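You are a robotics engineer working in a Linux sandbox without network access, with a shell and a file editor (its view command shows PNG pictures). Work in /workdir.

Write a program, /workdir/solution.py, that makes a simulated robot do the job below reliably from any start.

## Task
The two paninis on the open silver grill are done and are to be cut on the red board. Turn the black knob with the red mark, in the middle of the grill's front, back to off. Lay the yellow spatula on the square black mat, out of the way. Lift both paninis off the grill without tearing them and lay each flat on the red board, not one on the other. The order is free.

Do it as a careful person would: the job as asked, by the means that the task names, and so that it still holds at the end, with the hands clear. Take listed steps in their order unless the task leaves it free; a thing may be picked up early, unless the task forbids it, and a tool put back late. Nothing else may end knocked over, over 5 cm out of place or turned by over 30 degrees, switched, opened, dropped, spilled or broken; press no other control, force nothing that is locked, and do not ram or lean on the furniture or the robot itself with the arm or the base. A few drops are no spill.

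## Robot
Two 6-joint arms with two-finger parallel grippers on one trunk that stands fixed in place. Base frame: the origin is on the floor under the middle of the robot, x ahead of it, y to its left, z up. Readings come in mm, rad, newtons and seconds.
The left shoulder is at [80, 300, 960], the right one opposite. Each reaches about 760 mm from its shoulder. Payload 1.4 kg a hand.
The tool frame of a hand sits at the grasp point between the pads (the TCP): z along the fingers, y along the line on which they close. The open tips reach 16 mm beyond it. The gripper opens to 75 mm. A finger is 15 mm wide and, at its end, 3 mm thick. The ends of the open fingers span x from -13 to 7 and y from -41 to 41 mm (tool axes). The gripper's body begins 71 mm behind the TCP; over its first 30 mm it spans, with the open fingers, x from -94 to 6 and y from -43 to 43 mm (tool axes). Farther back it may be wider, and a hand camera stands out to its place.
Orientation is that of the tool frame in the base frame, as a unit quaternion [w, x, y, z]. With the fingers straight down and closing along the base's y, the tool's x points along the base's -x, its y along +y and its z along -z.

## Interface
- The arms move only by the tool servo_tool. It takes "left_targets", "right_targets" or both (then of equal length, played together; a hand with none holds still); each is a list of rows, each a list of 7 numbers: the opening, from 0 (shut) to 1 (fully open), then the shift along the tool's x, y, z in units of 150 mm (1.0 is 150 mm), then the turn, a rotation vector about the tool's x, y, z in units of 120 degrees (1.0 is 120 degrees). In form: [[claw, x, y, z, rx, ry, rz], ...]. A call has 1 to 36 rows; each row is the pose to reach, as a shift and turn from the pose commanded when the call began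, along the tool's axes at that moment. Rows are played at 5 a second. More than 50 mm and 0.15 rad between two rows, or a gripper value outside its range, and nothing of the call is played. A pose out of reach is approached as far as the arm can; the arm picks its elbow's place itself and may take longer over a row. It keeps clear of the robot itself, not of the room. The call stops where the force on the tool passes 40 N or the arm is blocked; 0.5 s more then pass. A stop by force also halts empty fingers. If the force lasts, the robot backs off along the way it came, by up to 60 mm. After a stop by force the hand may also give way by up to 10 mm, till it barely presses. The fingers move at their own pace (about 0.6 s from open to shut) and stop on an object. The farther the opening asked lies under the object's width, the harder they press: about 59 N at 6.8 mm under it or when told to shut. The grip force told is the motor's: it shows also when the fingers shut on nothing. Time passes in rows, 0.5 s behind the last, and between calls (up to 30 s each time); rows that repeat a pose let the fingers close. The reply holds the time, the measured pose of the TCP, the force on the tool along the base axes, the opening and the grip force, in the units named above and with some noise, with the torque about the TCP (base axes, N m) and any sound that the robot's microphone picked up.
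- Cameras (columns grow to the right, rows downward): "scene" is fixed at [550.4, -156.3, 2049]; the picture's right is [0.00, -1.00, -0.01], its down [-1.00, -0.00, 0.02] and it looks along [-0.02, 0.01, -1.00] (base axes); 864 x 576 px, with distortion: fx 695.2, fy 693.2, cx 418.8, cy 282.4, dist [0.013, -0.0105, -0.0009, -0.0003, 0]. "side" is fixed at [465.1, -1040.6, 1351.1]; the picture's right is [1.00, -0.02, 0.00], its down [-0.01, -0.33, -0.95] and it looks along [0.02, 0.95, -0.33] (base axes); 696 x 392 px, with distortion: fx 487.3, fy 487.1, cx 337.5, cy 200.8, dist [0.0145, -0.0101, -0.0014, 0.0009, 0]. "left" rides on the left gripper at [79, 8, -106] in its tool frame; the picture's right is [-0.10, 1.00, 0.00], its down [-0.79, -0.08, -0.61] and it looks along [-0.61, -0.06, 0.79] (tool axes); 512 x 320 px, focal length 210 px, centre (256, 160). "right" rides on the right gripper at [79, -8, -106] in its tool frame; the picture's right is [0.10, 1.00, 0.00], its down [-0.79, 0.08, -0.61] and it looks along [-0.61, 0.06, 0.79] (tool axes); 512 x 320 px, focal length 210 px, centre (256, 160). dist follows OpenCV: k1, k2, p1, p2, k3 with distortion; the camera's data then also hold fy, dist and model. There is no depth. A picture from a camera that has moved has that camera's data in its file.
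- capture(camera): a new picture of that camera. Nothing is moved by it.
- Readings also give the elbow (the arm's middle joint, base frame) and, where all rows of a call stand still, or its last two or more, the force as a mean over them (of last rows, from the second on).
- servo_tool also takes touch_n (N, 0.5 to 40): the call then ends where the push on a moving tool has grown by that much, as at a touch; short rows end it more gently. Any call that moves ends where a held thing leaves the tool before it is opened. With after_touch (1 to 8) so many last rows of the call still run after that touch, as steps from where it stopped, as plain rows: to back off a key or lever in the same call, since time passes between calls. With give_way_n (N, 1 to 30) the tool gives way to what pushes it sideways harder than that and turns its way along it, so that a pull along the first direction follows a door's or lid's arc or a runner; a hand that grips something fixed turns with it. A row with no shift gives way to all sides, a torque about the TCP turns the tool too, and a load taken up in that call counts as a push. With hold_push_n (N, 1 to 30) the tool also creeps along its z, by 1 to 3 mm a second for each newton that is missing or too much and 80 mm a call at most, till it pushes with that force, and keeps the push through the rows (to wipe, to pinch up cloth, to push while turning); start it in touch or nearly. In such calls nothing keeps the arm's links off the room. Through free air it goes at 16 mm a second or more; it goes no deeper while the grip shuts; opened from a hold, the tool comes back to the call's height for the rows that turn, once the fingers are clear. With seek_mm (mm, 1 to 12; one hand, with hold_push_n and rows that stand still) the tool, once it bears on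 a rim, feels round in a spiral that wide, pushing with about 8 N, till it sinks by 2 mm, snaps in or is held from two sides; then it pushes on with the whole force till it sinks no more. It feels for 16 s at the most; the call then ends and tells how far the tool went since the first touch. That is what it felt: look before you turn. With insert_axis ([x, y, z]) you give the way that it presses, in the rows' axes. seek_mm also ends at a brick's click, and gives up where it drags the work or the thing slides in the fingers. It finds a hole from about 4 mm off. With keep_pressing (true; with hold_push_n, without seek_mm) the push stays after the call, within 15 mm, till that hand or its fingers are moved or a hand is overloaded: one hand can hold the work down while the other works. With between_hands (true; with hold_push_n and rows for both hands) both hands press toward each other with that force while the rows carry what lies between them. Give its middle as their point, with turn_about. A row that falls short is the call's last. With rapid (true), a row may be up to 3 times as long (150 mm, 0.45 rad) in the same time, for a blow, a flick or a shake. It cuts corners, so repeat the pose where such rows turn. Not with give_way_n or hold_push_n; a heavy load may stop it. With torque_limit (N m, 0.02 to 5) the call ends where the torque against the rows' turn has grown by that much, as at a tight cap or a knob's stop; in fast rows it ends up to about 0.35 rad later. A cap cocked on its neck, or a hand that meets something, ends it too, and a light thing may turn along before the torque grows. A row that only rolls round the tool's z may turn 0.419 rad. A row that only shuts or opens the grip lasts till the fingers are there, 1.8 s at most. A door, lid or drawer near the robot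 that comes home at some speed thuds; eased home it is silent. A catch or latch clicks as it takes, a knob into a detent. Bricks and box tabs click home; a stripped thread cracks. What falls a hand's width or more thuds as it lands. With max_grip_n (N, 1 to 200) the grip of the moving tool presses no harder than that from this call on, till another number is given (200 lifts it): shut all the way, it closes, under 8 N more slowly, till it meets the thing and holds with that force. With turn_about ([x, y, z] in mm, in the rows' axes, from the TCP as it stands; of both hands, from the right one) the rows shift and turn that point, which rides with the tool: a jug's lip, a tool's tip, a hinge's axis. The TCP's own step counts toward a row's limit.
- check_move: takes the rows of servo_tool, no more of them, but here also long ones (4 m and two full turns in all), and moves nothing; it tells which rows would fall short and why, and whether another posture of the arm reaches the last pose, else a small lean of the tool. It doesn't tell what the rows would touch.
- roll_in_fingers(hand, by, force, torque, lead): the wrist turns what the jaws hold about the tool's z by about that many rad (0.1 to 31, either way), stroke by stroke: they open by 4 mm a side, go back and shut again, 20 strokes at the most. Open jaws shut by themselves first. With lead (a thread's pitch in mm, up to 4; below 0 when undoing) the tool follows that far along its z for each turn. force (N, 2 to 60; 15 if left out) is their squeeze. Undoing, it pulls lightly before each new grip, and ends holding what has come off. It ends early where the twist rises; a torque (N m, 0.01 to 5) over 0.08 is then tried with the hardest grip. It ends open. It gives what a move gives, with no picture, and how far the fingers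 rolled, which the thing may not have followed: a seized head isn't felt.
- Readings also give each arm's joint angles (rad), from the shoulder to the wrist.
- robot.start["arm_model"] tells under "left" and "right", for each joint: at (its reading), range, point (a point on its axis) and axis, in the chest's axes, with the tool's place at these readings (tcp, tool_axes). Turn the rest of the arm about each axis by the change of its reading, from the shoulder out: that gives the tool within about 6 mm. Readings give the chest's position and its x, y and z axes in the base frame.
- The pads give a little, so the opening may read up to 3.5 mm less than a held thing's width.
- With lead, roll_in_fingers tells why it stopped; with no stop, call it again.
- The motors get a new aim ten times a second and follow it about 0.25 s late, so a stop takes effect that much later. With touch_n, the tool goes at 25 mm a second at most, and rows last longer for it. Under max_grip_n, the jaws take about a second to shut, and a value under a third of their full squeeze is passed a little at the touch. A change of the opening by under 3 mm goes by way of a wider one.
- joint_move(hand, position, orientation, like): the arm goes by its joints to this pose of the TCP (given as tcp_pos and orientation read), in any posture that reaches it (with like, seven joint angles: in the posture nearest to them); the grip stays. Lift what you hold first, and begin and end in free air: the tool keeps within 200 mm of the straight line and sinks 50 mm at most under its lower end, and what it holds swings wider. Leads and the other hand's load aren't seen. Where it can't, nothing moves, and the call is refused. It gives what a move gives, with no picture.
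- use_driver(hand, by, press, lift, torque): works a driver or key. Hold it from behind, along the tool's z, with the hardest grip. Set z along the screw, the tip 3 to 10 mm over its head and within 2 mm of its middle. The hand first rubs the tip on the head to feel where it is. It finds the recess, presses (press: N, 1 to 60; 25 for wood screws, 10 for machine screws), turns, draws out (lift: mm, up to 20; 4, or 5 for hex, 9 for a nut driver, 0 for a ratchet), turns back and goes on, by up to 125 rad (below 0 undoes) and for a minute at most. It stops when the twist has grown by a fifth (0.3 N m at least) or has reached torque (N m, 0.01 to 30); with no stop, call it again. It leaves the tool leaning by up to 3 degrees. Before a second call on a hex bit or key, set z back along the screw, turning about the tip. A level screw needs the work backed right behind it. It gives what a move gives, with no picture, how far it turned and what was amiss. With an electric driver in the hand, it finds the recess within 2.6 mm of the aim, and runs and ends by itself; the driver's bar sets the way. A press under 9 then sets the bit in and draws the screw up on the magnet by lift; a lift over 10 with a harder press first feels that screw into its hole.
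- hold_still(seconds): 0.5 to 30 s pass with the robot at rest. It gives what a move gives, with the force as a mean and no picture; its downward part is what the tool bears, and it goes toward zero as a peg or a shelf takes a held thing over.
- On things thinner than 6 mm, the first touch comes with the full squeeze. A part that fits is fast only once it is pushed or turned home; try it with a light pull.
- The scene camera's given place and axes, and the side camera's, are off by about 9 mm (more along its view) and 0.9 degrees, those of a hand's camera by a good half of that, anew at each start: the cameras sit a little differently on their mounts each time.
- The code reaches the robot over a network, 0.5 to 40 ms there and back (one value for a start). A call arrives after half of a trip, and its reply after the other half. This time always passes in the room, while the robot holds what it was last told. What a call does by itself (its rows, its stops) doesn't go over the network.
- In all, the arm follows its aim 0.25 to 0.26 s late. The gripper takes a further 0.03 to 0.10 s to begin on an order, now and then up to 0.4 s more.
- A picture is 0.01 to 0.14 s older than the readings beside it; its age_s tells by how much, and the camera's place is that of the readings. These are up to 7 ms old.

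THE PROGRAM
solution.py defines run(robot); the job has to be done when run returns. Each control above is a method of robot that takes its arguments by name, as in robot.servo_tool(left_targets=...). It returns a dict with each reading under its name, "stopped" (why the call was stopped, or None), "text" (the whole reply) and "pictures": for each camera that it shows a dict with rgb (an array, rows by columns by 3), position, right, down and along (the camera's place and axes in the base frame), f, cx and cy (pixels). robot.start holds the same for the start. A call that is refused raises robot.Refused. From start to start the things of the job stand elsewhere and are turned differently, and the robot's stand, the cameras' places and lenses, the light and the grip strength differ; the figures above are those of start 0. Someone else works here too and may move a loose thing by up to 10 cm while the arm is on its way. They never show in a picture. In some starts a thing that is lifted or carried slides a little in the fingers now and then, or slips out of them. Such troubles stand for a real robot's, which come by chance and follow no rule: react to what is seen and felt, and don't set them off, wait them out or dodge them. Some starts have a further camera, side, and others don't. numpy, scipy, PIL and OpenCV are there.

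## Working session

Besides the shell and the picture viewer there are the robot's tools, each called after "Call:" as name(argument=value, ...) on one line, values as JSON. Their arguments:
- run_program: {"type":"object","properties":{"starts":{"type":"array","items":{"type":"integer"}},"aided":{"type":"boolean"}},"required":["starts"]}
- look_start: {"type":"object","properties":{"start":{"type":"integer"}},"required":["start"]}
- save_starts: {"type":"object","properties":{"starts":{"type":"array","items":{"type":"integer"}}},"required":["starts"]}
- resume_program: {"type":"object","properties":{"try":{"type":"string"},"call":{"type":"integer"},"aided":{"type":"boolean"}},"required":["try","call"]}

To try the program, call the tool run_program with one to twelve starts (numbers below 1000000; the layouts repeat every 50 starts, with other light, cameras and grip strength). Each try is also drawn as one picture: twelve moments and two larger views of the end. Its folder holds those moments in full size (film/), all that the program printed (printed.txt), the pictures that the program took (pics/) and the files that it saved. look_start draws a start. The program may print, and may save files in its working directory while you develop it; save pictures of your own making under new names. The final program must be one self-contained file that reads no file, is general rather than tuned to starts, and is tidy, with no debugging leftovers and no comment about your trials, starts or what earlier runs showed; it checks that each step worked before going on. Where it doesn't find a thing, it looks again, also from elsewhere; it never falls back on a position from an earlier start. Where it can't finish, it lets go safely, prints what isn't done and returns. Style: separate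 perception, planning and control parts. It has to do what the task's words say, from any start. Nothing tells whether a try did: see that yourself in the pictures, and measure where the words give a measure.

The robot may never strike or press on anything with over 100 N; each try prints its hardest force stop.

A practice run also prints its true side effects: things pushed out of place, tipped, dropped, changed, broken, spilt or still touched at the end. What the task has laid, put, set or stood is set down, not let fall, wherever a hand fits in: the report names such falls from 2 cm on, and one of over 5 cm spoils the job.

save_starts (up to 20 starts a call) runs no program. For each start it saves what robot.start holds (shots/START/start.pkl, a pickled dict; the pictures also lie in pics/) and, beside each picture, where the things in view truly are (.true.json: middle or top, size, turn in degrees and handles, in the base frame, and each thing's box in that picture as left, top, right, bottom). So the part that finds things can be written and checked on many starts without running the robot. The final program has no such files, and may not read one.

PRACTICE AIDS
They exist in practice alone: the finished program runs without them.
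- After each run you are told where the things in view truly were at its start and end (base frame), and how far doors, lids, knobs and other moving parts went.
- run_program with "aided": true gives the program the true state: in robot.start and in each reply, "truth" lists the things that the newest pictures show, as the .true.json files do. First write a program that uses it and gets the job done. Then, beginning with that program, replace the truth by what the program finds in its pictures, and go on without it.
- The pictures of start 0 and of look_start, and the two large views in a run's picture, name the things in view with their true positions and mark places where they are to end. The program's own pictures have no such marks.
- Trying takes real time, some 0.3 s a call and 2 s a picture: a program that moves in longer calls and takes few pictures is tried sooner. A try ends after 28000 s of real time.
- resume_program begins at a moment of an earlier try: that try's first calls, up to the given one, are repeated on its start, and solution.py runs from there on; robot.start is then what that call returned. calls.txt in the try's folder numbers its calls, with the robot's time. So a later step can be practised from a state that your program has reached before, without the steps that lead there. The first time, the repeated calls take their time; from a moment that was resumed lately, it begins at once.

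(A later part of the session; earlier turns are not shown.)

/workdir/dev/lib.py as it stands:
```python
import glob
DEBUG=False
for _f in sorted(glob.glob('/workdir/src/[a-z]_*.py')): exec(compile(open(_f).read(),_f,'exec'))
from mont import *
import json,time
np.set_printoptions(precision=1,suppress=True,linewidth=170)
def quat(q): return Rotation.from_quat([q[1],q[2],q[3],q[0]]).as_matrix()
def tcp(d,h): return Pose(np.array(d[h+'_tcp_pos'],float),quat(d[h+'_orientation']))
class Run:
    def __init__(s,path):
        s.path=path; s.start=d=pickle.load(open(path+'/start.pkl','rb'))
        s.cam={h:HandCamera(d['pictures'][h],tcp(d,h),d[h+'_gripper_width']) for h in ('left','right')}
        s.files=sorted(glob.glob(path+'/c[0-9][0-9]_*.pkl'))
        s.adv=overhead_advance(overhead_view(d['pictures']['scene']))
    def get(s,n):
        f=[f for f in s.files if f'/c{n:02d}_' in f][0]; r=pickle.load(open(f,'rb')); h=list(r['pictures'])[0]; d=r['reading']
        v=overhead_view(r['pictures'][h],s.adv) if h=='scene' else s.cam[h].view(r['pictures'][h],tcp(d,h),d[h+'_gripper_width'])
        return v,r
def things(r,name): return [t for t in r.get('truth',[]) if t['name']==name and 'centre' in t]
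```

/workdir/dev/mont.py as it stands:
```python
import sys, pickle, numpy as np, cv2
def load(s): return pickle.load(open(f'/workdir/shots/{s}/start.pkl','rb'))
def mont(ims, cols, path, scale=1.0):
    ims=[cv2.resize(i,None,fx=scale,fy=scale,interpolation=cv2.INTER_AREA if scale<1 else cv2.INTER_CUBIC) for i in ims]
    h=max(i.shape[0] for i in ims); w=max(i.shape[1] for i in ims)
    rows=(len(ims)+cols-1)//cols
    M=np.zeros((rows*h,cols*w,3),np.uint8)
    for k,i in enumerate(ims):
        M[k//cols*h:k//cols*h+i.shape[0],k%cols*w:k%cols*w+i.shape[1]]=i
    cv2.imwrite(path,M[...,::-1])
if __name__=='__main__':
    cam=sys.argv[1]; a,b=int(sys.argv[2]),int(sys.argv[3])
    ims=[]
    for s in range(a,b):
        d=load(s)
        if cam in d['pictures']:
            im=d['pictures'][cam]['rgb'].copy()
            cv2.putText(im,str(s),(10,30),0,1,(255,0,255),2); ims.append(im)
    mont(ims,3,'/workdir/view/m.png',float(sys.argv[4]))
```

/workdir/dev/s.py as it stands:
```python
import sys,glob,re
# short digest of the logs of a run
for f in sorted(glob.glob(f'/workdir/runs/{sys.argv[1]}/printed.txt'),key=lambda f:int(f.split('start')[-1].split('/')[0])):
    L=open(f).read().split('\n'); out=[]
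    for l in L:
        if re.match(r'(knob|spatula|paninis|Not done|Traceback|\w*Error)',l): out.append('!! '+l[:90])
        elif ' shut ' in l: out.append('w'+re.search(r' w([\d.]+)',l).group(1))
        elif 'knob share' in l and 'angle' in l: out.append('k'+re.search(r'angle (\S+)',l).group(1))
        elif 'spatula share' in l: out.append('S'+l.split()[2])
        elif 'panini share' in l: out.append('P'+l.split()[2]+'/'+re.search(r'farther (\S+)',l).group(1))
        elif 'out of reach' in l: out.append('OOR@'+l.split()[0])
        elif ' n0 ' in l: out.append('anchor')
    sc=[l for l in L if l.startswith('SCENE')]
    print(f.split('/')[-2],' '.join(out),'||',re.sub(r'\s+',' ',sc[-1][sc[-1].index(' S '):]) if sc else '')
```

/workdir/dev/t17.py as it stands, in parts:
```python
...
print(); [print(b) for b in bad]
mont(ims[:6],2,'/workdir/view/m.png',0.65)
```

Call:
run_program(starts=[0,26,27,28,29,31,32,34,19,14], aided=true)

```text
start 0: the program ran to its end; ended at 152 s after 107 calls; force stops 0; side effects: none; picture: runs/016_start0/film.png
truly, at the start (base frame, mm): function dial middle [512.0, -518.0, 957.0], turned to 80.5 degrees (shut 0.0, open 80.0); high heat spatula middle [550.0, -181.0, 936.0], turned -90.0 degrees; table mat top [571.0, 160.0, 916.0], turned 171.0 degrees; panini middle [620.0, -457.0, 1024.0]; board top [550.0, -180.0, 921.0], turned 0.0 degrees; panini middle [616.0, -590.0, 1024.0]; heat dial middle [512.0, -590.0, 956.0], turned to 216.0 degrees (shut 0.0, open 216.0); table mat middle [571.0, 160.0, 913.0], turned 171.0 degrees; dinner plate middle [550.0, 600.0, 922.0], turned -90.0 degrees; top right drawer unit drawer middle [542.0, -590.0, 778.0], slid to 0.0 (shut 0.0, open 475.0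); panini grill middle [650.0, -520.0, 974.0], turned -90.0 degrees; left cabinet drawer middle [542.0, 555.0, 778.0], slid to 0.0 (shut 0.0, open 475.0); plastic board middle [550.0, -180.0, 915.0], turned 0.0 degrees
truly, at the end (base frame, mm): function dial middle [512.0, -518.0, 957.0], turned to -0.1 degrees (shut 0.0, open 80.0); high heat spatula middle [581.0, 146.0, 932.0], turned -52.0 degrees; table mat top [571.0, 160.0, 916.0], turned 171.0 degrees; panini middle [621.0, -179.0, 941.0]; board top [550.0, -180.0, 921.0], turned 0.0 degrees; panini middle [475.0, -223.0, 941.0]; heat dial middle [512.0, -590.0, 956.0], turned to 216.0 degrees (shut 0.0, open 216.0); dinner plate middle [550.0, 600.0, 922.0], turned -90.0 degrees; panini grill middle [650.0, -520.0, 974.0], turned -90.0 degrees; top right drawer unit drawer middle [542.0, -590.0, 778.0], slid to 0.0 (shut 0.0, open 475.0); plastic board middle [550.0, -180.0, 915.0], turned 0.0 degrees
truly, parts that move: function dial turns from 0 (shut) to 80 (open) degrees: 80.5 at the start, -0.2 to 80.5 on the way, -0.1 at the end; heat dial turns from 0 (shut) to 216 (open) degrees: 216 at the start, 216 to 216 on the way, 216 at the end; top right drawer unit drawer slides from 0 (shut) to 475 (open) mm: 0 at the start, 0 to 0 on the way, 0 at the end; left cabinet drawer slides from 0 (shut) to 475 (open) mm: 0 at the start, 0 to 0 on the way, 0 at the end; second right drawer unit drawer slides from 0 (shut) to 475 (open) mm: 0 at the start, 0 to 0 on the way, 0 at the end; upper grill plate turns from 0 (shut) to 21 (open) degrees: 2.6 at the start, 1.4 to 2.6 on the way, 1.4 at the end; grill lid turns from 0 (shut) to 90 (open) degrees: 90 at the start, 90 to 90 on the way, 90 at the end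; middle cabinet drawer slides from 0 (shut) to 475 (open) mm: 0 at the start, 0 to 0 on the way, 0 at the end
                                                                                                                                                                                                                                                                                                                                                                                                                                                                                                                                                                                                                                                                                                                                                                                                                                                                                                                                                                                                                                                                                                                                                                                                                                                                                                                                                                                                                                                                                                                                                                                                                                                                                                                                                                                                                                                                                                                                                                                                                                                                                                                                                                                                                                                                                                                                                                                 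                                                                                                                                                                                                                END

start 26: the program ran to its end; ended at 165 s after 116 calls; force stops 0; side effects: none; picture: runs/016_start26/film.png
truly, at the start (base frame, mm): function dial middle [512.0, -518.0, 957.0], turned to 80.5 degrees (shut 0.0, open 80.0); high heat spatula middle [550.0, -181.0, 936.0], turned -90.0 degrees; table mat top [422.0, 176.0, 916.0], turned 179.0 degrees; panini middle [620.0, -457.0, 1024.0]; board top [550.0, -180.0, 921.0], turned 0.0 degrees; panini middle [616.0, -590.0, 1024.0]; table mat middle [422.0, 176.0, 913.0], turned 179.0 degrees; heat dial middle [512.0, -590.0, 956.0], turned to 216.0 degrees (shut 0.0, open 216.0); dinner plate middle [550.0, 600.0, 922.0], turned -90.0 degrees; left cabinet drawer middle [542.0, 555.0, 778.0], slid to 0.0 (shut 0.0, open 475.0)
truly, at the end (base frame, mm): function dial middle [512.0, -518.0, 957.0], turned to 0.1 degrees (shut 0.0, open 80.0); high heat spatula middle [428.0, 184.0, 932.0], turned -44.0 degrees; table mat top [422.0, 176.0, 916.0], turned 179.0 degrees; panini middle [629.0, -157.0, 941.0]; board top [550.0, -180.0, 921.0], turned 0.0 degrees; panini middle [495.0, -226.0, 941.0]; heat dial middle [512.0, -590.0, 956.0], turned to 216.0 degrees (shut 0.0, open 216.0); dinner plate middle [550.0, 600.0, 922.0], turned -90.0 degrees; table mat middle [422.0, 176.0, 913.0], turned 179.0 degrees; left cabinet drawer middle [542.0, 555.0, 778.0], slid to 0.0 (shut 0.0, open 475.0); panini grill middle [650.0, -520.0, 974.0], turned -90.0 degrees; top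 right drawer unit drawer middle [542.0, -590.0, 778.0], slid to 0.0 (shut 0.0, open 475.0)
truly, parts that move: function dial turns from 0 (shut) to 80 (open) degrees: 80.5 at the start, 0.1 to 80.5 on the way, 0.1 at the end; heat dial turns from 0 (shut) to 216 (open) degrees: 216 at the start, 216 to 216 on the way, 216 at the end; left cabinet drawer slides from 0 (shut) to 475 (open) mm: 0 at the start, 0 to 0 on the way, 0 at the end; top right drawer unit drawer slides from 0 (shut) to 475 (open) mm: 0 at the start, 0 to 0 on the way, 0 at the end; second right drawer unit drawer slides from 0 (shut) to 475 (open) mm: 0 at the start, 0 to 0 on the way, 0 at the end; upper grill plate turns from 0 (shut) to 21 (open) degrees: 2.6 at the start, 0.6 to 2.6 on the way, 0.6 at the end; grill lid turns from 0 (shut) to 90 (open) degrees: 90 at the start, 90 to 90 on the way, 90 at the end; middle cabinet drawer slides from 0 (shut) to 475 (open) mm: 0 at the start, 0 to 0 on the way, 0 at the end
                                                                                                                                                                                                                                                                                                                                                                                                                                                                                                                                                                                                                                                                                                                                                                                                                                                                                                                                                                                                                                                                                                                                                                                                                                                                                                                                                                                                                                       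                                                                                                                                                                                                                                                                                                                                                                                                                                                                                                                                                                                                                                                                                                                                                                                                                                                                                                                                                                                                                                                                                                                                                          END

start 27: the program ran to its end; ended at 151 s after 108 calls; force stops 0; side effects: none; picture: runs/016_start27/film.png
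truly, at the start (base frame, mm): function dial middle [512.0, -568.0, 957.0], turned to 80.5 degrees (shut 0.0, open 80.0); high heat spatula middle [550.0, -231.0, 936.0], turned -90.0 degrees; table mat top [527.0, 217.0, 916.0], turned 89.0 degrees; panini middle [620.0, -507.0, 1024.0]; board top [550.0, -230.0, 921.0], turned 0.0 degrees; panini middle [616.0, -640.0, 1024.0]; table mat middle [527.0, 217.0, 913.0], turned 89.0 degrees; heat dial middle [512.0, -640.0, 956.0], turned to 216.0 degrees (shut 0.0, open 216.0); dinner plate middle [550.0, 550.0, 922.0], turned -90.0 degrees; left cabinet drawer middle [542.0, 505.0, 778.0], slid to 0.0 (shut 0.0, open 475.0); plastic board middle [550.0, -230.0, 915.0], turned 0.0 degrees; panini grill middle [650.0, -570.0, 974.0], turned -90.0 degrees; top right drawer unit drawer middle [542.0, -640.0, 778.0], slid to 0.0 (shut 0.0, open 475.0)
truly, at the end (base frame, mm): function dial middle [512.0, -568.0, 957.0], turned to -0.3 degrees (shut 0.0, open 80.0); high heat spatula middle [524.0, 201.0, 932.0], turned -48.0 degrees; table mat top [527.0, 217.0, 916.0], turned 89.0 degrees; panini middle [610.0, -228.0, 941.0]; board top [550.0, -230.0, 921.0], turned 0.0 degrees; panini middle [461.0, -284.0, 941.0]; heat dial middle [512.0, -640.0, 956.0], turned to 216.0 degrees (shut 0.0, open 216.0); dinner plate middle [550.0, 550.0, 922.0], turned -90.0 degrees; left cabinet drawer middle [542.0, 505.0, 778.0], slid to 0.0 (shut 0.0, open 475.0); panini grill middle [650.0, -570.0, 974.0], turned -90.0 degrees; table mat middle [527.0, 217.0, 913.0], turned 89.0 degrees; plastic board middle [550.0, -230.0, 915.0], turned 0.0 degrees; top right drawer unit drawer middle [542.0, -640.0, 778.0], slid to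 0.0 (shut 0.0, open 475.0)
truly, parts that move: function dial turns from 0 (shut) to 80 (open) degrees: 80.5 at the start, -0.6 to 80.5 on the way, -0.3 at the end; heat dial turns from 0 (shut) to 216 (open) degrees: 216 at the start, 216 to 216 on the way, 216 at the end; left cabinet drawer slides from 0 (shut) to 475 (open) mm: 0 at the start, 0 to 0 on the way, 0 at the end; top right drawer unit drawer slides from 0 (shut) to 475 (open) mm: 0 at the start, 0 to 0 on the way, 0 at the end; drip drawer slides from 0 (shut) to 95 (open) mm: 0 at the start, 0 to 0 on the way, 0 at the end; second right drawer unit drawer slides from 0 (shut) to 475 (open) mm: 0 at the start, 0 to 0 on the way, 0 at the end; upper grill plate turns from 0 (shut) to 21 (open) degrees: 2.6 at the start, 1.4 to 2.6 on the way, 1.4 at the end; middle cabinet drawer slides from 0 (shut) to 475 (open) mm: 0 at the start, 0 to 0 on the way, 0 at the end
                                                                                                                                                                                                                                                                                                                                                                                                                                                                                                                                                                                                                                                                                                                                                                                                                                                                                                                                                                                                                                                                                                                                                                                                                                                                                                                                                                                                                                                                                                           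                                                                                                                                                                                                                                                                                                                                                                                                                                                                                                                                                                                                                                                                                                                                                                                                                                                                                                                                                                                                                                                                                      END

start 28: the program ran to its end; ended at 153 s after 107 calls; force stops 0; side effects: none; picture: runs/016_start28/film.png
truly, at the start (base frame, mm): function dial middle [512.0, -518.0, 957.0], turned to 80.5 degrees (shut 0.0, open 80.0); high heat spatula middle [550.0, -181.0, 936.0], turned -90.0 degrees; table mat top [543.0, 212.0, 916.0], turned 93.0 degrees; panini middle [620.0, -457.0, 1024.0]; board top [550.0, -180.0, 921.0], turned 0.0 degrees; panini middle [616.0, -590.0, 1024.0]; table mat middle [543.0, 212.0, 913.0], turned 93.0 degrees; heat dial middle [512.0, -590.0, 956.0], turned to 216.0 degrees (shut 0.0, open 216.0); dinner plate middle [550.0, 600.0, 922.0], turned -90.0 degrees; panini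 grill middle [650.0, -520.0, 974.0], turned -90.0 degrees; top right drawer unit drawer middle [542.0, -590.0, 778.0], slid to 0.0 (shut 0.0, open 475.0); plastic board middle [550.0, -180.0, 915.0], turned 0.0 degrees; left cabinet drawer middle [542.0, 555.0, 778.0], slid to 0.0 (shut 0.0, open 475.0)
truly, at the end (base frame, mm): function dial middle [512.0, -518.0, 957.0], turned to -0.3 degrees (shut 0.0, open 80.0); high heat spatula middle [533.0, 197.0, 932.0], turned -39.0 degrees; table mat top [543.0, 212.0, 916.0], turned 93.0 degrees; panini middle [610.0, -176.0, 941.0]; board top [550.0, -180.0, 921.0], turned 0.0 degrees; panini middle [464.0, -227.0, 941.0]; heat dial middle [512.0, -590.0, 956.0], turned to 216.0 degrees (shut 0.0, open 216.0); dinner plate middle [550.0, 600.0, 922.0], turned -90.0 degrees; panini grill middle [650.0, -520.0, 974.0], turned -90.0 degrees; top right drawer unit drawer middle [542.0, -590.0, 778.0], slid to 0.0 (shut 0.0, open 475.0); table mat middle [543.0, 212.0, 913.0], turned 93.0 degrees; plastic board middle [550.0, -180.0, 915.0], turned 0.0 degrees
truly, parts that move: function dial turns from 0 (shut) to 80 (open) degrees: 80.5 at the start, -1 to 80.5 on the way, -0.3 at the end; heat dial turns from 0 (shut) to 216 (open) degrees: 216 at the start, 216 to 216 on the way, 216 at the end; top right drawer unit drawer slides from 0 (shut) to 475 (open) mm: 0 at the start, 0 to 0 on the way, 0 at the end; left cabinet drawer slides from 0 (shut) to 475 (open) mm: 0 at the start, 0 to 0 on the way, 0 at the end; second right drawer unit drawer slides from 0 (shut) to 475 (open) mm: 0 at the start, 0 to 0 on the way, 0 at the end; upper grill plate turns from 0 (shut) to 21 (open) degrees: 2.6 at the start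, 1.4 to 2.6 on the way, 1.4 at the end; grill lid turns from 0 (shut) to 90 (open) degrees: 90 at the start, 90 to 90 on the way, 90 at the end; middle cabinet drawer slides from 0 (shut) to 475 (open) mm: 0 at the start, 0 to 0 on the way, 0 at the end
                                                                                                                                                                                                                                                                                                                                                                                                                                                                                                                                                                                                                                                                                                                                                                                                                                                                                                                                                                                                                                                                                                                                                                                                                                                                                                                                                                                                                                                                                                                                                                                                                                                                                                                                                                                                                                                                                                                                                                                                                                                                                                                                                                                                                                 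                                                                                                                                                                                                                                                                                                                                                                END

start 29: the program ran to its end; ended at 153 s after 107 calls; force stops 0; side effects: none; picture: runs/016_start29/film.png
truly, at the start (base frame, mm): function dial middle [512.0, -518.0, 957.0], turned to 80.5 degrees (shut 0.0, open 80.0); high heat spatula middle [550.0, -181.0, 936.0], turned -90.0 degrees; table mat top [533.0, 234.0, 916.0], turned 94.0 degrees; panini middle [620.0, -457.0, 1024.0]; board top [550.0, -180.0, 921.0], turned 0.0 degrees; panini middle [616.0, -590.0, 1024.0]; table mat middle [533.0, 234.0, 913.0], turned 94.0 degrees; heat dial middle [512.0, -590.0, 956.0], turned to 216.0 degrees (shut 0.0, open 216.0); dinner plate middle [550.0, 600.0, 922.0], turned -90.0 degrees; top right drawer unit drawer middle [542.0, -590.0, 778.0], slid to 0.0 (shut 0.0, open 475.0); panini grill middle [650.0, -520.0, 974.0], turned -90.0 degrees; left cabinet drawer middle [542.0, 555.0, 778.0], slid to 0.0 (shut 0.0, open 475.0); plastic board middle [550.0, -180.0, 915.0], turned 0.0 degrees
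truly, at the end (base frame, mm): function dial middle [512.0, -518.0, 957.0], turned to -0.6 degrees (shut 0.0, open 80.0); high heat spatula middle [531.0, 225.0, 932.0], turned -39.0 degrees; table mat top [533.0, 233.0, 916.0], turned 94.0 degrees; panini middle [615.0, -175.0, 941.0]; board top [550.0, -180.0, 921.0], turned 0.0 degrees; panini middle [461.0, -210.0, 941.0]; heat dial middle [512.0, -590.0, 956.0], turned to 216.0 degrees (shut 0.0, open 216.0); panini grill middle [650.0, -520.0, 974.0], turned -90.0 degrees; table mat middle [533.0, 233.0, 913.0], turned 94.0 degrees; top right drawer unit drawer middle [542.0, -590.0, 778.0], slid to 0.0 (shut 0.0, open 475.0); plastic board middle [550.0, -180.0, 915.0], turned 0.0 degrees
truly, parts that move: function dial turns from 0 (shut) to 80 (open) degrees: 80.5 at the start, -1.7 to 80.5 on the way, -0.6 at the end; heat dial turns from 0 (shut) to 216 (open) degrees: 216 at the start, 216 to 216 on the way, 216 at the end; top right drawer unit drawer slides from 0 (shut) to 475 (open) mm: 0 at the start, 0 to 0 on the way, 0 at the end; left cabinet drawer slides from 0 (shut) to 475 (open) mm: 0 at the start, 0 to 0 on the way, 0 at the end; second right drawer unit drawer slides from 0 (shut) to 475 (open) mm: 0 at the start, 0 to 0 on the way, 0 at the end; upper grill plate turns from 0 (shut) to 21 (open) degrees: 2.6 at the start, 1.9 to 2.6 on the way, 1.9 at the end; grill lid turns from 0 (shut) to 90 (open) degrees: 90 at the start, 90 to 90 on the way, 90 at the end; middle cabinet drawer slides from 0 (shut) to 475 (open) mm: 0 at the start, 0 to 0 on the way, 0 at the end
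                                                                                                                                                                                                                                                                                                                                                                                                                                                                                                                                                                                                                                                                                                                                                                                                                                                                                                                                                                                                                                                                                                                                                                                                                                                                                                                                                                                                                                                                                                                                                                                                                                                                                                                                                                                                                                                                                                                                                                                                                                                                                                                                                                                                                                                                                                                                                                                                                                                                                                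                                                                                                 END

start 31: the program ran to its end; ended at 310 s after 217 calls; force stops 0; side effects: none; picture: runs/016_start31/film.png
truly, at the start (base frame, mm): function dial middle [512.0, -468.0, 957.0], turned to 80.5 degrees (shut 0.0, open 80.0); high heat spatula middle [550.0, -131.0, 936.0], turned -90.0 degrees; table mat top [491.0, 267.0, 916.0], turned 141.0 degrees; panini middle [620.0, -407.0, 1024.0]; board top [550.0, -130.0, 921.0], turned 0.0 degrees; panini middle [616.0, -540.0, 1024.0]; table mat middle [491.0, 267.0, 913.0], turned 141.0 degrees; heat dial middle [512.0, -540.0, 956.0], turned to 216.0 degrees (shut 0.0, open 216.0); top right drawer unit drawer middle [542.0, -540.0, 778.0], slid to 0.0 (shut 0.0, open 475.0); panini grill middle [650.0, -470.0, 974.0], turned -90.0 degrees; middle cabinet drawer middle [542.0, 35.0, 778.0], slid to 0.0 (shut 0.0, open 475.0); dinner plate middle [550.0, 650.0, 922.0], turned -90.0 degrees
truly, at the end (base frame, mm): function dial middle [512.0, -468.0, 957.0], turned to -0.5 degrees (shut 0.0, open 80.0); high heat spatula middle [490.0, 268.0, 932.0], turned 8.0 degrees; table mat top [491.0, 267.0, 916.0], turned 141.0 degrees; panini middle [590.0, -72.0, 941.0]; board top [553.0, -128.0, 921.0], turned 0.0 degrees; panini middle [477.0, -162.0, 941.0]; heat dial middle [512.0, -540.0, 956.0], turned to 216.0 degrees (shut 0.0, open 216.0); table mat middle [491.0, 267.0, 913.0], turned 141.0 degrees; dinner plate middle [550.0, 650.0, 922.0], turned -90.0 degrees; panini grill middle [650.0, -470.0, 974.0], turned -90.0 degrees; top right drawer unit drawer middle [542.0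, -540.0, 778.0], slid to 0.0 (shut 0.0, open 475.0)
truly, parts that move: function dial turns from 0 (shut) to 80 (open) degrees: 80.5 at the start, -1.6 to 80.5 on the way, -0.5 at the end; heat dial turns from 0 (shut) to 216 (open) degrees: 216 at the start, 216 to 216 on the way, 216 at the end; top right drawer unit drawer slides from 0 (shut) to 475 (open) mm: 0 at the start, 0 to 0 on the way, 0 at the end; middle cabinet drawer slides from 0 (shut) to 475 (open) mm: 0 at the start, 0 to 0 on the way, 0 at the end; second right drawer unit drawer slides from 0 (shut) to 475 (open) mm: 0 at the start, 0 to 0 on the way, 0 at the end; upper grill plate turns from 0 (shut) to 21 (open) degrees: 2.6 at the start, 1.8 to 2.6 on the way, 1.8 at the end; grill lid turns from 0 (shut) to 90 (open) degrees: 90 at the start, 90 to 90 on the way, 90 at the end; left cabinet drawer slides from 0 (shut) to 475 (open) mm: 0 at the start, 0 to 0 on the way, 0 at the end
                                                                                                                                                                                                                                                                                                                                                                                                                                                                                                                                                                                                                                                                                                                                                                                                                                                                                                                                                                                                                                                                                                                                                                                                                                                                                                                                                                                                                                                                            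                                                                                                                                                                                                                                                                                                                                                                                                                                                                                                                                                                                                                                                                                                                                                                                                                                                                                                                                                                                                                                                                                                                     END

start 32: the program ran to its end; ended at 131 s after 90 calls; force stops 0; side effects: none; picture: runs/016_start32/film.png
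truly, at the start (base frame, mm): function dial middle [512.0, -568.0, 957.0], turned to 80.5 degrees (shut 0.0, open 80.0); high heat spatula middle [550.0, -231.0, 936.0], turned -90.0 degrees; table mat top [457.0, 126.0, 916.0], turned -110.0 degrees; panini middle [620.0, -507.0, 1024.0]; board top [550.0, -230.0, 921.0], turned 0.0 degrees; panini middle [616.0, -640.0, 1024.0]; table mat middle [457.0, 126.0, 913.0], turned -110.0 degrees; heat dial middle [512.0, -640.0, 956.0], turned to 216.0 degrees (shut 0.0, open 216.0); dinner plate middle [550.0, 550.0, 922.0], turned -90.0 degrees; left cabinet drawer middle [542.0, 505.0, 778.0], slid to 0.0 (shut 0.0, open 475.0); plastic board middle [550.0, -230.0, 915.0], turned 0.0 degrees; panini grill middle [650.0, -570.0, 974.0], turned -90.0 degrees; top right drawer unit drawer middle [542.0, -640.0, 778.0], slid to 0.0 (shut 0.0, open 475.0)
truly, at the end (base frame, mm): function dial middle [512.0, -568.0, 957.0], turned to -0.5 degrees (shut 0.0, open 80.0); high heat spatula middle [452.0, 102.0, 932.0], turned -58.0 degrees; table mat top [457.0, 126.0, 916.0], turned -110.0 degrees; panini middle [604.0, -219.0, 941.0]; board top [550.0, -230.0, 921.0], turned 0.0 degrees; panini middle [474.0, -289.0, 941.0]; heat dial middle [512.0, -640.0, 956.0], turned to 216.0 degrees (shut 0.0, open 216.0); dinner plate middle [550.0, 550.0, 922.0], turned -90.0 degrees; left cabinet drawer middle [542.0, 505.0, 778.0], slid to 0.0 (shut 0.0, open 475.0); panini grill middle [650.0, -570.0, 974.0], turned -90.0 degrees; plastic board middle [550.0, -230.0, 915.0], turned 0.0 degrees; top right drawer unit drawer middle [542.0, -640.0, 778.0], slid to 0.0 (shut 0.0, open 475.0); table mat middle [457.0, 126.0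, 913.0], turned -110.0 degrees
truly, parts that move: function dial turns from 0 (shut) to 80 (open) degrees: 80.5 at the start, -1.9 to 80.5 on the way, -0.5 at the end; heat dial turns from 0 (shut) to 216 (open) degrees: 216 at the start, 216 to 216 on the way, 216 at the end; left cabinet drawer slides from 0 (shut) to 475 (open) mm: 0 at the start, 0 to 0 on the way, 0 at the end; top right drawer unit drawer slides from 0 (shut) to 475 (open) mm: 0 at the start, 0 to 0 on the way, 0 at the end; drip drawer slides from 0 (shut) to 95 (open) mm: 0 at the start, 0 to 0 on the way, 0 at the end; second right drawer unit drawer slides from 0 (shut) to 475 (open) mm: 0 at the start, 0 to 0 on the way, 0 at the end; upper grill plate turns from 0 (shut) to 21 (open) degrees: 2.6 at the start, 2 to 2.6 on the way, 2 at the end; grill lid turns from 0 (shut) to 90 (open) degrees: 90 at the start, 90 to 90 on the way, 90 at the end
                                                                                                                                                                                                                                                                                                                                                                                                                                                                                                                                                                                                                                                                                                                                                                                                                                                                                                                                                                                                                                                                                                                                                                                                                                                                                                                                                                                                                                                                                                                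                                                                                                                                                                                                                                                                                                                                                                                                                                                                                                                                                                                                                                                                                                                                                                                                                                                                                                                                                                                                                                                                                 END

start 34: the program ran to its end; ended at 265 s after 180 calls; force stops 0; side effects: none; picture: runs/016_start34/film.png
truly, at the start (base frame, mm): function dial middle [512.0, -518.0, 957.0], turned to 80.5 degrees (shut 0.0, open 80.0); high heat spatula middle [550.0, -181.0, 936.0], turned -90.0 degrees; table mat top [569.0, 152.0, 916.0], turned 174.0 degrees; panini middle [620.0, -457.0, 1024.0]; board top [550.0, -180.0, 921.0], turned 0.0 degrees; panini middle [616.0, -590.0, 1024.0]; heat dial middle [512.0, -590.0, 956.0], turned to 216.0 degrees (shut 0.0, open 216.0); table mat middle [569.0, 152.0, 913.0], turned 174.0 degrees; dinner plate middle [550.0, 600.0, 922.0], turned -90.0 degrees; top right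 drawer unit drawer middle [542.0, -590.0, 778.0], slid to 0.0 (shut 0.0, open 475.0); panini grill middle [650.0, -520.0, 974.0], turned -90.0 degrees; left cabinet drawer middle [542.0, 555.0, 778.0], slid to 0.0 (shut 0.0, open 475.0); plastic board middle [550.0, -180.0, 915.0], turned 0.0 degrees
truly, at the end (base frame, mm): function dial middle [512.0, -518.0, 957.0], turned to -0.0 degrees (shut 0.0, open 80.0); high heat spatula middle [575.0, 158.0, 932.0], turned -53.0 degrees; table mat top [571.0, 151.0, 916.0], turned 174.0 degrees; panini middle [584.0, -204.0, 941.0]; board top [555.0, -165.0, 921.0], turned -2.0 degrees; panini middle [499.0, -92.0, 941.0]; heat dial middle [512.0, -590.0, 956.0], turned to 216.0 degrees (shut 0.0, open 216.0); panini grill middle [650.0, -520.0, 974.0], turned -90.0 degrees; top right drawer unit drawer middle [542.0, -590.0, 778.0], slid to 0.0 (shut 0.0, open 475.0)
truly, parts that move: function dial turns from 0 (shut) to 80 (open) degrees: 80.5 at the start, -0.2 to 80.5 on the way, -0 at the end; heat dial turns from 0 (shut) to 216 (open) degrees: 216 at the start, 216 to 216 on the way, 216 at the end; top right drawer unit drawer slides from 0 (shut) to 475 (open) mm: 0 at the start, 0 to 0 on the way, 0 at the end; left cabinet drawer slides from 0 (shut) to 475 (open) mm: 0 at the start, 0 to 0 on the way, 0 at the end; second right drawer unit drawer slides from 0 (shut) to 475 (open) mm: 0 at the start, 0 to 0 on the way, 0 at the end; upper grill plate turns from 0 (shut) to 21 (open) degrees: 2.6 at the start, -1.1 to 2.6 on the way, -1.1 at the end; grill lid turns from 0 (shut) to 90 (open) degrees: 90 at the start, 90 to 90 on the way, 90 at the end; middle cabinet drawer slides from 0 (shut) to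 475 (open) mm: 0 at the start, 0 to 0 on the way, 0 at the end
                                                                                                                                                                                                                                                                                                                                                                                                                                                                                                                                                                                                                                                                                                                                                                                                                                                                                                                                                                                                                                                                                                                                                                                                                                                                                                                                                                                                                                                                                                                                                                                                                                                                                                                                                                                                                                                                                                                                                                                                                                                                                                                                                                                                                                                                                                                                                                                                                                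                                                                                                                                                                 END

start 19: the program ran to its end; ended at 198 s after 136 calls; force stops 0; side effects: none; picture: runs/016_start19/film.png
truly, at the start (base frame, mm): function dial middle [512.0, -518.0, 957.0], turned to 80.5 degrees (shut 0.0, open 80.0); high heat spatula middle [550.0, -181.0, 936.0], turned -90.0 degrees; table mat top [539.0, 194.0, 916.0], turned 3.0 degrees; panini middle [620.0, -457.0, 1024.0]; board top [550.0, -180.0, 921.0], turned 0.0 degrees; panini middle [616.0, -590.0, 1024.0]; table mat middle [539.0, 194.0, 913.0], turned 3.0 degrees; heat dial middle [512.0, -590.0, 956.0], turned to 216.0 degrees (shut 0.0, open 216.0); dinner plate middle [550.0, 600.0, 922.0], turned -90.0 degrees; panini grill middle [650.0, -520.0, 974.0], turned -90.0 degrees; top right drawer unit drawer middle [542.0, -590.0, 778.0], slid to 0.0 (shut 0.0, open 475.0); plastic board middle [550.0, -180.0, 915.0], turned 0.0 degrees; left cabinet drawer middle [542.0, 555.0, 778.0], slid to 0.0 (shut 0.0, open 475.0)
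truly, at the end (base frame, mm): function dial middle [512.0, -518.0, 957.0], turned to -0.2 degrees (shut 0.0, open 80.0); high heat spatula middle [536.0, 173.0, 932.0], turned -42.0 degrees; table mat top [538.0, 189.0, 916.0], turned 3.0 degrees; panini middle [613.0, -183.0, 941.0]; board top [550.0, -180.0, 921.0], turned 0.0 degrees; panini middle [462.0, -221.0, 941.0]; heat dial middle [512.0, -590.0, 956.0], turned to 216.0 degrees (shut 0.0, open 216.0); panini grill middle [650.0, -520.0, 974.0], turned -90.0 degrees; top right drawer unit drawer middle [542.0, -590.0, 778.0], slid to 0.0 (shut 0.0, open 475.0); plastic board middle [550.0, -180.0, 915.0], turned 0.0 degrees; table mat middle [538.0, 189.0, 913.0], turned 3.0 degrees
truly, parts that move: function dial turns from 0 (shut) to 80 (open) degrees: 80.5 at the start, -2.1 to 80.5 on the way, -0.2 at the end; heat dial turns from 0 (shut) to 216 (open) degrees: 216 at the start, 216 to 216 on the way, 216 at the end; top right drawer unit drawer slides from 0 (shut) to 475 (open) mm: 0 at the start, 0 to 0 on the way, 0 at the end; left cabinet drawer slides from 0 (shut) to 475 (open) mm: 0 at the start, 0 to 0 on the way, 0 at the end; second right drawer unit drawer slides from 0 (shut) to 475 (open) mm: 0 at the start, 0 to 0 on the way, 0 at the end; upper grill plate turns from 0 (shut) to 21 (open) degrees: 2.6 at the start, 1.1 to 2.6 on the way, 1.1 at the end; grill lid turns from 0 (shut) to 90 (open) degrees: 90 at the start, 90 to 90 on the way, 90 at the end; middle cabinet drawer slides from 0 (shut) to 475 (open) mm: 0 at the start, 0 to 0 on the way, 0 at the end
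                                                                                                                                                                                                                                                                                                                                                                                                                                                                                                                                                                                                                                                                                                                                                                                                                                                                                                                                                                                                                                                                                                                                                                                                                                                                                                                                                                                                                                                                                                                                                                                                                                                                                                                                                                                                                                                                                                                                                                                                                                                                                                                                                                                                                                                                                                                                                                                                                                                                                                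                                                                                                 END

start 14: the program ran to its end; ended at 155 s after 109 calls; force stops 0; side effects: none; picture: runs/016_start14/film.png
truly, at the start (base frame, mm): function dial middle [512.0, -518.0, 957.0], turned to 80.5 degrees (shut 0.0, open 80.0); high heat spatula middle [550.0, -181.0, 936.0], turned -90.0 degrees; table mat top [551.0, 240.0, 916.0], turned -62.0 degrees; panini middle [620.0, -457.0, 1024.0]; board top [550.0, -180.0, 921.0], turned 0.0 degrees; panini middle [616.0, -590.0, 1024.0]; table mat middle [551.0, 240.0, 913.0], turned -62.0 degrees; heat dial middle [512.0, -590.0, 956.0], turned to 216.0 degrees (shut 0.0, open 216.0); dinner plate middle [550.0, 600.0, 922.0], turned -90.0 degrees; top right drawer unit drawer middle [542.0, -590.0, 778.0], slid to 0.0 (shut 0.0, open 475.0); panini grill middle [650.0, -520.0, 974.0], turned -90.0 degrees; left cabinet drawer middle [542.0, 555.0, 778.0], slid to 0.0 (shut 0.0, open 475.0); plastic board middle [550.0, -180.0, 915.0], turned 0.0 degrees
truly, at the end (base frame, mm): function dial middle [512.0, -518.0, 957.0], turned to 0.2 degrees (shut 0.0, open 80.0); high heat spatula middle [553.0, 231.0, 932.0], turned -18.0 degrees; table mat top [551.0, 237.0, 916.0], turned -62.0 degrees; panini middle [617.0, -168.0, 941.0]; board top [550.0, -180.0, 921.0], turned 0.0 degrees; panini middle [476.0, -230.0, 941.0]; heat dial middle [512.0, -590.0, 956.0], turned to 216.0 degrees (shut 0.0, open 216.0); dinner plate middle [550.0, 600.0, 922.0], turned -90.0 degrees; panini grill middle [650.0, -520.0, 974.0], turned -90.0 degrees; top right drawer unit drawer middle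 [542.0, -590.0, 778.0], slid to 0.0 (shut 0.0, open 475.0); table mat middle [551.0, 237.0, 913.0], turned -62.0 degrees; plastic board middle [550.0, -180.0, 915.0], turned 0.0 degrees
truly, parts that move: function dial turns from 0 (shut) to 80 (open) degrees: 80.5 at the start, 0.1 to 80.5 on the way, 0.2 at the end; heat dial turns from 0 (shut) to 216 (open) degrees: 216 at the start, 216 to 216 on the way, 216 at the end; top right drawer unit drawer slides from 0 (shut) to 475 (open) mm: 0 at the start, 0 to 0 on the way, 0 at the end; left cabinet drawer slides from 0 (shut) to 475 (open) mm: 0 at the start, 0 to 0 on the way, 0 at the end; second right drawer unit drawer slides from 0 (shut) to 475 (open) mm: 0 at the start, 0 to 0 on the way, 0 at the end; upper grill plate turns from 0 (shut) to 21 (open) degrees: 2.6 at the start, 2.1 to 2.6 on the way, 2.1 at the end; grill lid turns from 0 (shut) to 90 (open) degrees: 90 at the start, 90 to 90 on the way, 90 at the end; middle cabinet drawer slides from 0 (shut) to 475 (open) mm: 0 at the start, 0 to 0 on the way, 0 at the end
                                                                                                                                                                                                                                                                                                                                                                                                                                                                                                                                                                                                                                                                                                                                                                                                                                                                                                                                                                                                                                                                                                                                                                                                                                                                                                                                        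                                                                                                                                                                                                                                                                                                                                                                                                                                                                                                                                                                                                                                                                                                                                                                                                                                                                                                                                                                                                                                                                                                                                                                                                                                                         END
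```

```bash
cd /workdir; python3 dev/s.py '016_*'
```

```text
016_start0 k83.0 k82.0 w8.5 k-3.0 S0.94 w17.8 S0.96 w20.0 P0.78/-10.0 w42.5 w52.2 w58.5 P0.77/-14.8 w52.5 w59.6 w61.8 ||  S [588 135 916]127 23 [('[ 626 -189 921]-37', 49), ('[ 479 -231 921]-57', 25)]
016_start14 k82.0 k81.0 w7.9 k-2.0 S1.00 w18.8 S0.87 w19.3 P0.86/-6.8 w20.8 w42.4 w55.4 P0.79/-12.4 w48.9 w57.6 w60.4 ||  S [551 228 916]162 18 [('[ 615 -171 921]-37', 54), ('[ 473 -232 921]-65', 12)]
016_start19 k82.0 k81.0 w8.5 k-2.0 S0.94 w18.9 S0.84 w19.6 P0.80/3.7 w0.0 w0.0 w37.0 w40.3 w39.6 !! paninis: the fingers found no good hold on it P0.74/-1.6 w38.9 w51.1 w50.0 w60.7 P0.62/-8.8 w53.3 w55.1 w60.7 ||  S [534 164 916]137 16 [('[ 608 -191 921]-41', 53), ('[ 457 -227 921]-60', 24)]
016_start26 k85.0 k80.0 w8.0 k-2.0 S0.99 w17.8 S0.94 w19.6 P0.82/-2.3 w0.0 w0.0 w0.0 w24.4 w46.2 w45.8 w50.8 P0.82/-0.1 w43.4 w48.8 w56.4 !! paninis: stopped in row 19 (right hand): the held thing left the tool; the commanded pose  anchor ||  S [435 189 916]136 10 [('[ 633 -148 921]-37', 41), ('[ 495 -215 921]-26', 39)]
016_start27 k84.0 k80.0 w8.2 k-3.0 S0.94 w18.1 S0.98 w19.8 P0.82/-9.7 w44.6 w51.3 w60.6 P0.91/-14.7 w56.6 w62.9 w61.8 ||  S [521 188 916]133 14 [('[ 607 -238 921]-36', 54), ('[ 457 -293 921]-43', 19)]
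016_start28 k83.0 k80.0 w8.3 k-3.0 S0.93 w18.3 S0.91 w19.0 P0.88/-6.5 w38.6 w49.8 w57.1 P0.83/-12.8 w57.7 w58.9 w58.8 ||  S [524 186 916]142 3 [('[ 603 -182 921]-35', 53), ('[ 456 -233 921]-60', 19)]
016_start29 k82.0 k82.0 w7.9 k-3.0 S0.94 w18.3 S0.87 w20.0 P0.89/-6.2 w40.5 w51.3 w57.9 P0.90/-8.6 w53.9 w58.3 w59.8 ||  S [534 217 916]141 13 [('[ 614 -183 921]-35', 48), ('[ 459 -216 921]-52', 38)]
016_start31 k83.0 k82.0 w8.7 k-3.0 S0.96 w17.4 S0.97 w20.2 P0.88/-9.9 w0.0 w0.0 w39.5 w40.6 w40.0 !! paninis: the fingers found no good hold on it P0.88/-14.3 w34.4 w47.9 w57.7 !! paninis: stopped in row 19 (right hand): the held thing left the tool; the commanded pose  anchor P0.63/-9.8 w51.0 w61.0 w61.3 P0.79/0.1 w30.8 w41.7 w54.6 !! paninis: there is no place to lay it P0.81/-0.3 w54.9 w57.1 w63.6 P0.88/-5.1 w34.2 w42.8 w51.5 w56.6 ||  S [490 264 916]-173 16 [('[585 -74 921]-30', 24), ('[ 474 -164 921]-34', 43)]
016_start32 k82.0 k82.0 w8.6 k-2.0 S0.97 w17.3 P0.90/-8.6 w34.2 w44.5 w57.8 P0.87/-8.3 w54.1 w57.4 w61.0 ||  S [441 91 916]122 14 [('[ 596 -222 921]-35', 48), ('[ 467 -293 921]-45', 11)]
016_start34 k85.0 k81.0 w8.1 k-2.0 S1.00 w17.3 S0.96 w18.9 P0.71/3.9 w3.2 w0.0 w36.5 w39.7 w42.9 !! paninis: the fingers found no good hold on it P0.68/-1.1 w3.5 w26.5 w43.2 w51.3 !! paninis: stopped in row 16 (right hand): the held thing left the tool; the commanded pose  anchor P0.81/0.2 w37.8 w20.2 w0.0 w0.0 w0.0 w0.0 w37.5 w43.2 w45.9 !! paninis: stopped in row 22 (right hand): the held thing left the tool; the commanded pose  anchor P0.64/-0.3 w34.8 w45.6 w52.1 w54.5 ||  S [573 176 916]128 1 [('[ 582 -186 921]-31', 22), ('[498 -74 921]2', 13)]
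```

```bash
cd /workdir; p() { sed -n '/PINCH/,$p' runs/016_start$1/printed.txt | grep -v hover | sed -E 's/ +/ /g; s/ M\[[^]]*\]//; s/ K-?[0-9.]+//' | grep -v ' open ' | cut -c1-130 | head -$2; }; p 19 22; p 26 24; p 31 18; p 0 16
```

```text
PINCH Pinch(hand='right', heading=0, tilt=45) [ 610.6 -460.6 1004. ] -38.69438312085747
83.8 r travel n11 p[ 542 -405 1043] e[ 1.7 -0.5 -7. ] 1.4d F[ 8 -1 4] w74.7 g0.1 
 pic c14_right
 panini share 0.80 [10.5 3.1 16.5] farther 3.7 [-0.4 -4.9 0.2]
84.8 r move n2 p[ 554 -406 1044] e[-4.3 1.2 2. ] 0.4d F[-9 0 -4] w74.7 g0.1 
85.6 r settle n1 p[ 560 -408 1043] e[ 2. -0.4 1.4] 0.6d F[ 0 -1 1] w74.7 g0.0 
 pic c15_right
86.8 r move n3 p[ 574 -417 1042] e[1.9 1.5 0. ] 0.8d F[-7 0 -4] w74.7 g0.0 P626,-459,1024 
92.6 r shut n2 p[ 574 -418 1042] e[1.7 1.1 0.4] 0.4d F[-3 1 0] w0.0 g33.8 P642,-463,1024 
94.9 r move n2 p[ 585 -425 1044] e[3.7 0.7 1.8] 0.9d F[-12 2 -6] w75.1 g0.0 P641,-463,1024 
95.6 r settle n1 p[ 582 -425 1041] e[ 0.6 0.3 -0.9] 0.4d F[-6 2 -4] w75.1 g0.1 P642,-463,1024 
101.2 r shut n2 p[ 581 -426 1040] e[-0.5 -0.1 -2.1] 0.7d F[-1 1 0] w0.0 g17.2 P650,-469,1024 
103.5 r move n3 p[ 595 -436 1042] e[ 1.4 -0.1 -0.2] 0.1d F[-8 2 -3] w74.4 g0.0 
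 pic c16_right
107.1 r shut n2 p[ 597 -436 1042] e[ 3.1 -0.7 0. ] 0.4d F[7 0 5] w37.0 g5.2 P650,-470,1024 
108.8 r move n1 p[ 595 -437 1039] e[-1. 1. -0.1] 0.6d F[-6 2 -3] w74.7 g0.1 
111.8 r shut n2 p[ 597 -437 1037] e[ 0.7 0.7 -1.6] 0.3d F[-3 1 0] w40.3 g4.8 P652,-471,1024 
113.7 r move n1 p[ 598 -438 1036] e[-0.2 1.4 0.8] 0.3d F[-9 2 -4] w75.1 g0.0 
117.0 r shut n2 p[ 599 -439 1035] e[ 0.7 1. -0.1] 0.4d F[-3 0 -1] w39.6 g5.3 P653,-472,1024 
118.7 r move n1 p[ 601 -440 1034] e[-0.2 1.3 1.4] 0.3d F[-10 2 -4] w74.7 g0.0 
paninis: the fingers found no good hold on it
120.8 r move n4 p[ 565 -422 1068] e[ 3.7 -1.2 -9. ] 0.7d F[ 7 -2 4] w74.7 g0.0 
PINCH Pinch(hand='right', heading=0, tilt=45) [ 619.9 -447.6 1004. ] -33.555511720103866
81.0 r travel n11 p[ 546 -397 1047] e[ 0.6 0.6 -2.5] 0.8d F[ 9 -2 4] w74.8 g0.1 A550,-180,915 
 pic c14_right
 panini share 0.82 [ -7.4 1. -12.3] farther -2.3 [ 2.5 3.8 -0.5]
82.2 r move n3 p[ 550 -401 1012] e[ 1.1 2.9 -0.5] 0.3d F[5 0 3] w74.8 g0.1 
83.0 r settle n1 p[ 549 -404 1012] e[ 0.9 0.6 -0.7] 0.2d F[6 0 1] w74.8 g0.1 
 pic c15_right
84.1 r move n3 p[ 562 -414 1014] e[-1.7 -0.4 2.2] 0.6d F[-6 2 -3] w74.8 g0.0 
84.8 r settle n1 p[ 563 -414 1012] e[-0.6 -0.1 0.2] 0.4d F[-7 1 -3] w74.8 g0.1 
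90.5 r shut n2 p[ 563 -414 1012] e[-0.5 0.2 -0.3] 0.4d F[-1 0 0] w0.0 g0.4 P628,-460,1024 
91.5 r shut n2 p[ 563 -414 1012] e[-0.5 0.1 -0.3] 0.4d F[-1 0 -1] w0.0 g0.3 
92.4 r shut n2 p[ 563 -414 1012] e[-0.4 -0.2 -0.4] 0.4d F[-1 1 1] w0.0 g0.5 
94.4 r move n2 p[ 572 -419 1012] e[-0.5 1.1 0.2] 0.2d F[-6 2 -2] w74.6 g0.1 
98.5 r shut n2 p[ 573 -420 1011] e[ 0.3 -0. -0.9] 0.1d F[1 1 1] w24.4 g5.9 P630,-459,1024 
100.9 r move n3 p[ 586 -429 1013] e[ 0.1 -0.1 0.5] 0.2d F[1 1 1] w75.0 g0.1 
 pic c16_right
103.7 r shut n2 p[ 588 -429 1012] e[ 2.2 -0.4 0.3] 0.4d F[-2 0 0] w46.2 g5.3 P632,-461,1024 
105.3 r move n1 p[ 589 -430 1011] e[0.7 0.5 2.3] 0.3d F[-6 1 -2] w75.0 g0.1 
106.0 r settle n1 p[ 589 -431 1011] e[ 0.4 -0.2 1.8] 0.3d F[-4 1 -1] w75.0 g0.1 
108.9 r shut n2 p[ 589 -431 1011] e[ 0.4 -0.6 1.9] 0.3d F[0 1 1] w45.8 g5.8 P632,-463,1024 
110.6 r move n1 p[ 590 -432 1009] e[-1.5 0.6 3.3] 0.3d F[-1 1 1] w74.8 g0.0 
111.5 r settle n1 p[ 593 -433 1009] e[ 1.4 -0.2 3.1] 0.6d F[-11 3 -2] w74.8 g0.0 
114.0 r shut n2 p[ 593 -433 1009] e[ 1.4 -0.5 3.2] 0.7d F[-4 0 0] w50.8 g5.5 P633,-463,1024 
116.1 r move n8 p[ 575 -425 1040] e[ -3.9 -0.6 -15.9] 2.8d F[-2 -1 -4] w47.6 g4.7 P615,-458,1040 
PINCH Pinch(hand='right', heading=0, tilt=45) [ 614.4 -409.5 1004. ] -35.823992985602814
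84.3 r travel n12 p[ 544 -358 1044] e[ 2.7 -1. -6.3] 1.1d F[10 0 4] w75.0 g0.0 A550,-130,915 
 pic c14_right
 panini share 0.88 [-1.4 9.6 17. ] farther -9.9 [ 0.6 -2.4 3.6]
85.1 r move n1 p[ 552 -358 1042] e[-2.9 -0.8 1.6] 0.2d F[-6 0 -2] w75.0 g0.1 
85.8 r settle n1 p[ 555 -358 1039] e[ 0.4 -0.5 -1.8] 0.4d F[-6 0 -4] w75.0 g0.1 
 pic c15_right
87.0 r move n3 p[ 570 -365 1042] e[1.2 2.7 1.8] 0.5d F[-8 0 -4] w75.0 g0.0 P622,-408,1024 
87.7 r settle n1 p[ 569 -368 1040] e[ 0. -0.6 -0.6] 0.4d F[-7 1 -3] w75.0 g0.0 P622,-409,1024 
93.2 r shut n2 p[ 570 -369 1040] e[ 0.4 -1.1 -0.9] 0.3d F[-7 0 0] w0.0 g30.2 P638,-412,1024 
95.3 r move n2 p[ 579 -375 1041] e[ 0.7 -0.8 0.1] 0.4d F[-11 0 -5] w75.0 g0.0 
101.0 r shut n2 p[ 578 -375 1039] e[ 0.3 -0.9 -2.1] 0.3d F[0 1 1] w0.0 g8.8 P648,-417,1024 
103.2 r move n3 p[ 593 -384 1042] e[ 1.7 -0.6 1.8] 0.5d F[-2 0 0] w74.8 g0.1 
 pic c16_right
106.6 r shut n2 p[ 593 -385 1041] e[ 2.1 -1. 0.4] 0.2d F[-1 0 0] w39.5 g4.8 
108.2 r move n1 p[ 594 -386 1040] e[ 0.1 -0.5 2.8] 0.2d F[-6 0 -2] w75.0 g0.1 
108.9 r settle n1 p[ 594 -386 1040] e[0.4 0. 2.4] 0.2d F[0 2 2] w75.0 g0.3 
112.0 r shut n2 p[ 595 -386 1034] e[ 1.2 -0.8 -4. ] 0.3d F[6 1 4] w40.6 g5.8 P648,-417,1024 
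PINCH Pinch(hand='right', heading=0, tilt=45) [ 616.4 -466. 1004. ] -36.237585032194865
85.4 r travel n11 p[ 545 -414 1042] e[ 0.9 -0.7 -8. ] 1.4d F[11 -2 5] w74.7 g0.2 
 pic c14_right
 panini share 0.78 [-2.9 9.4 10.5] farther -10.0 [ 0.4 -2.5 -1.2]
86.4 r move n2 p[ 554 -414 1043] e[-1.4 -0.6 8.8] 0.8d F[ 0 -1 3] w74.7 g0.0 
87.1 r settle n1 p[ 556 -414 1031] e[ 0.4 0.1 -3.3] 0.4d F[0 0 2] w74.7 g0.1 
87.8 r settle n1 p[ 556 -415 1031] e[ 0.6 -0.9 -2.7] 0.3d F[6 0 3] w74.7 g0.0 
 pic c15_right
89.0 r move n3 p[ 570 -422 1031] e[ 0.4 2.2 -2.9] 0.5d F[-11 2 -5] w74.7 g0.1 
89.7 r settle n1 p[ 570 -424 1034] e[ 0.5 0.2 -0.3] 0.1d F[-5 1 -3] w74.7 g0.1 
92.6 r shut n2 p[ 570 -424 1034] e[ 0.5 0.1 -0.1] 0.1d F[-3 0 0] w42.5 g4.8 P621,-456,1024 
94.4 r move n2 p[ 579 -431 1034] e[-0.1 -0.2 0.5] 0.4d F[-8 1 -4] w74.7 g0.1 
96.7 r shut n2 p[ 580 -431 1035] e[1.1 0.2 1.3] 0.2d F[-3 1 0] w52.2 g5.6 
98.8 r move n3 p[ 591 -439 1035] e[-0.6 1.8 0.7] 0.3d F[-9 2 -4] w75.1 g0.0 P626,-461,1024 
 pic c16_right
101.8 r shut n2 p[ 592 -439 1035] e[0.4 1. 1.4] 0.3d F[-4 1 -1] w58.5 g4.8 P626,-463,1024 
```

```bash
cd /workdir/dev; cat > t22.py <<'E'
from lib import *
ims=[]
for n in (15,16):
  for s in (19,31,34,26,0,27):
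    r=Run(f'/workdir/runs/016_start{s}')
    v,_=r.get(n); im=v.rgb[70:220,156:356].copy(); cv2.putText(im,str(s),(3,14),0,.5,(255,0,255),1); ims.append(im)
ims=[ims[i] for i in (0,1,2,6,7,8,3,4,5,9,10,11)]
mont(ims,3,'/workdir/view/m.png',2.2)
E
python3 t22.py
```

```text
(no output)
```

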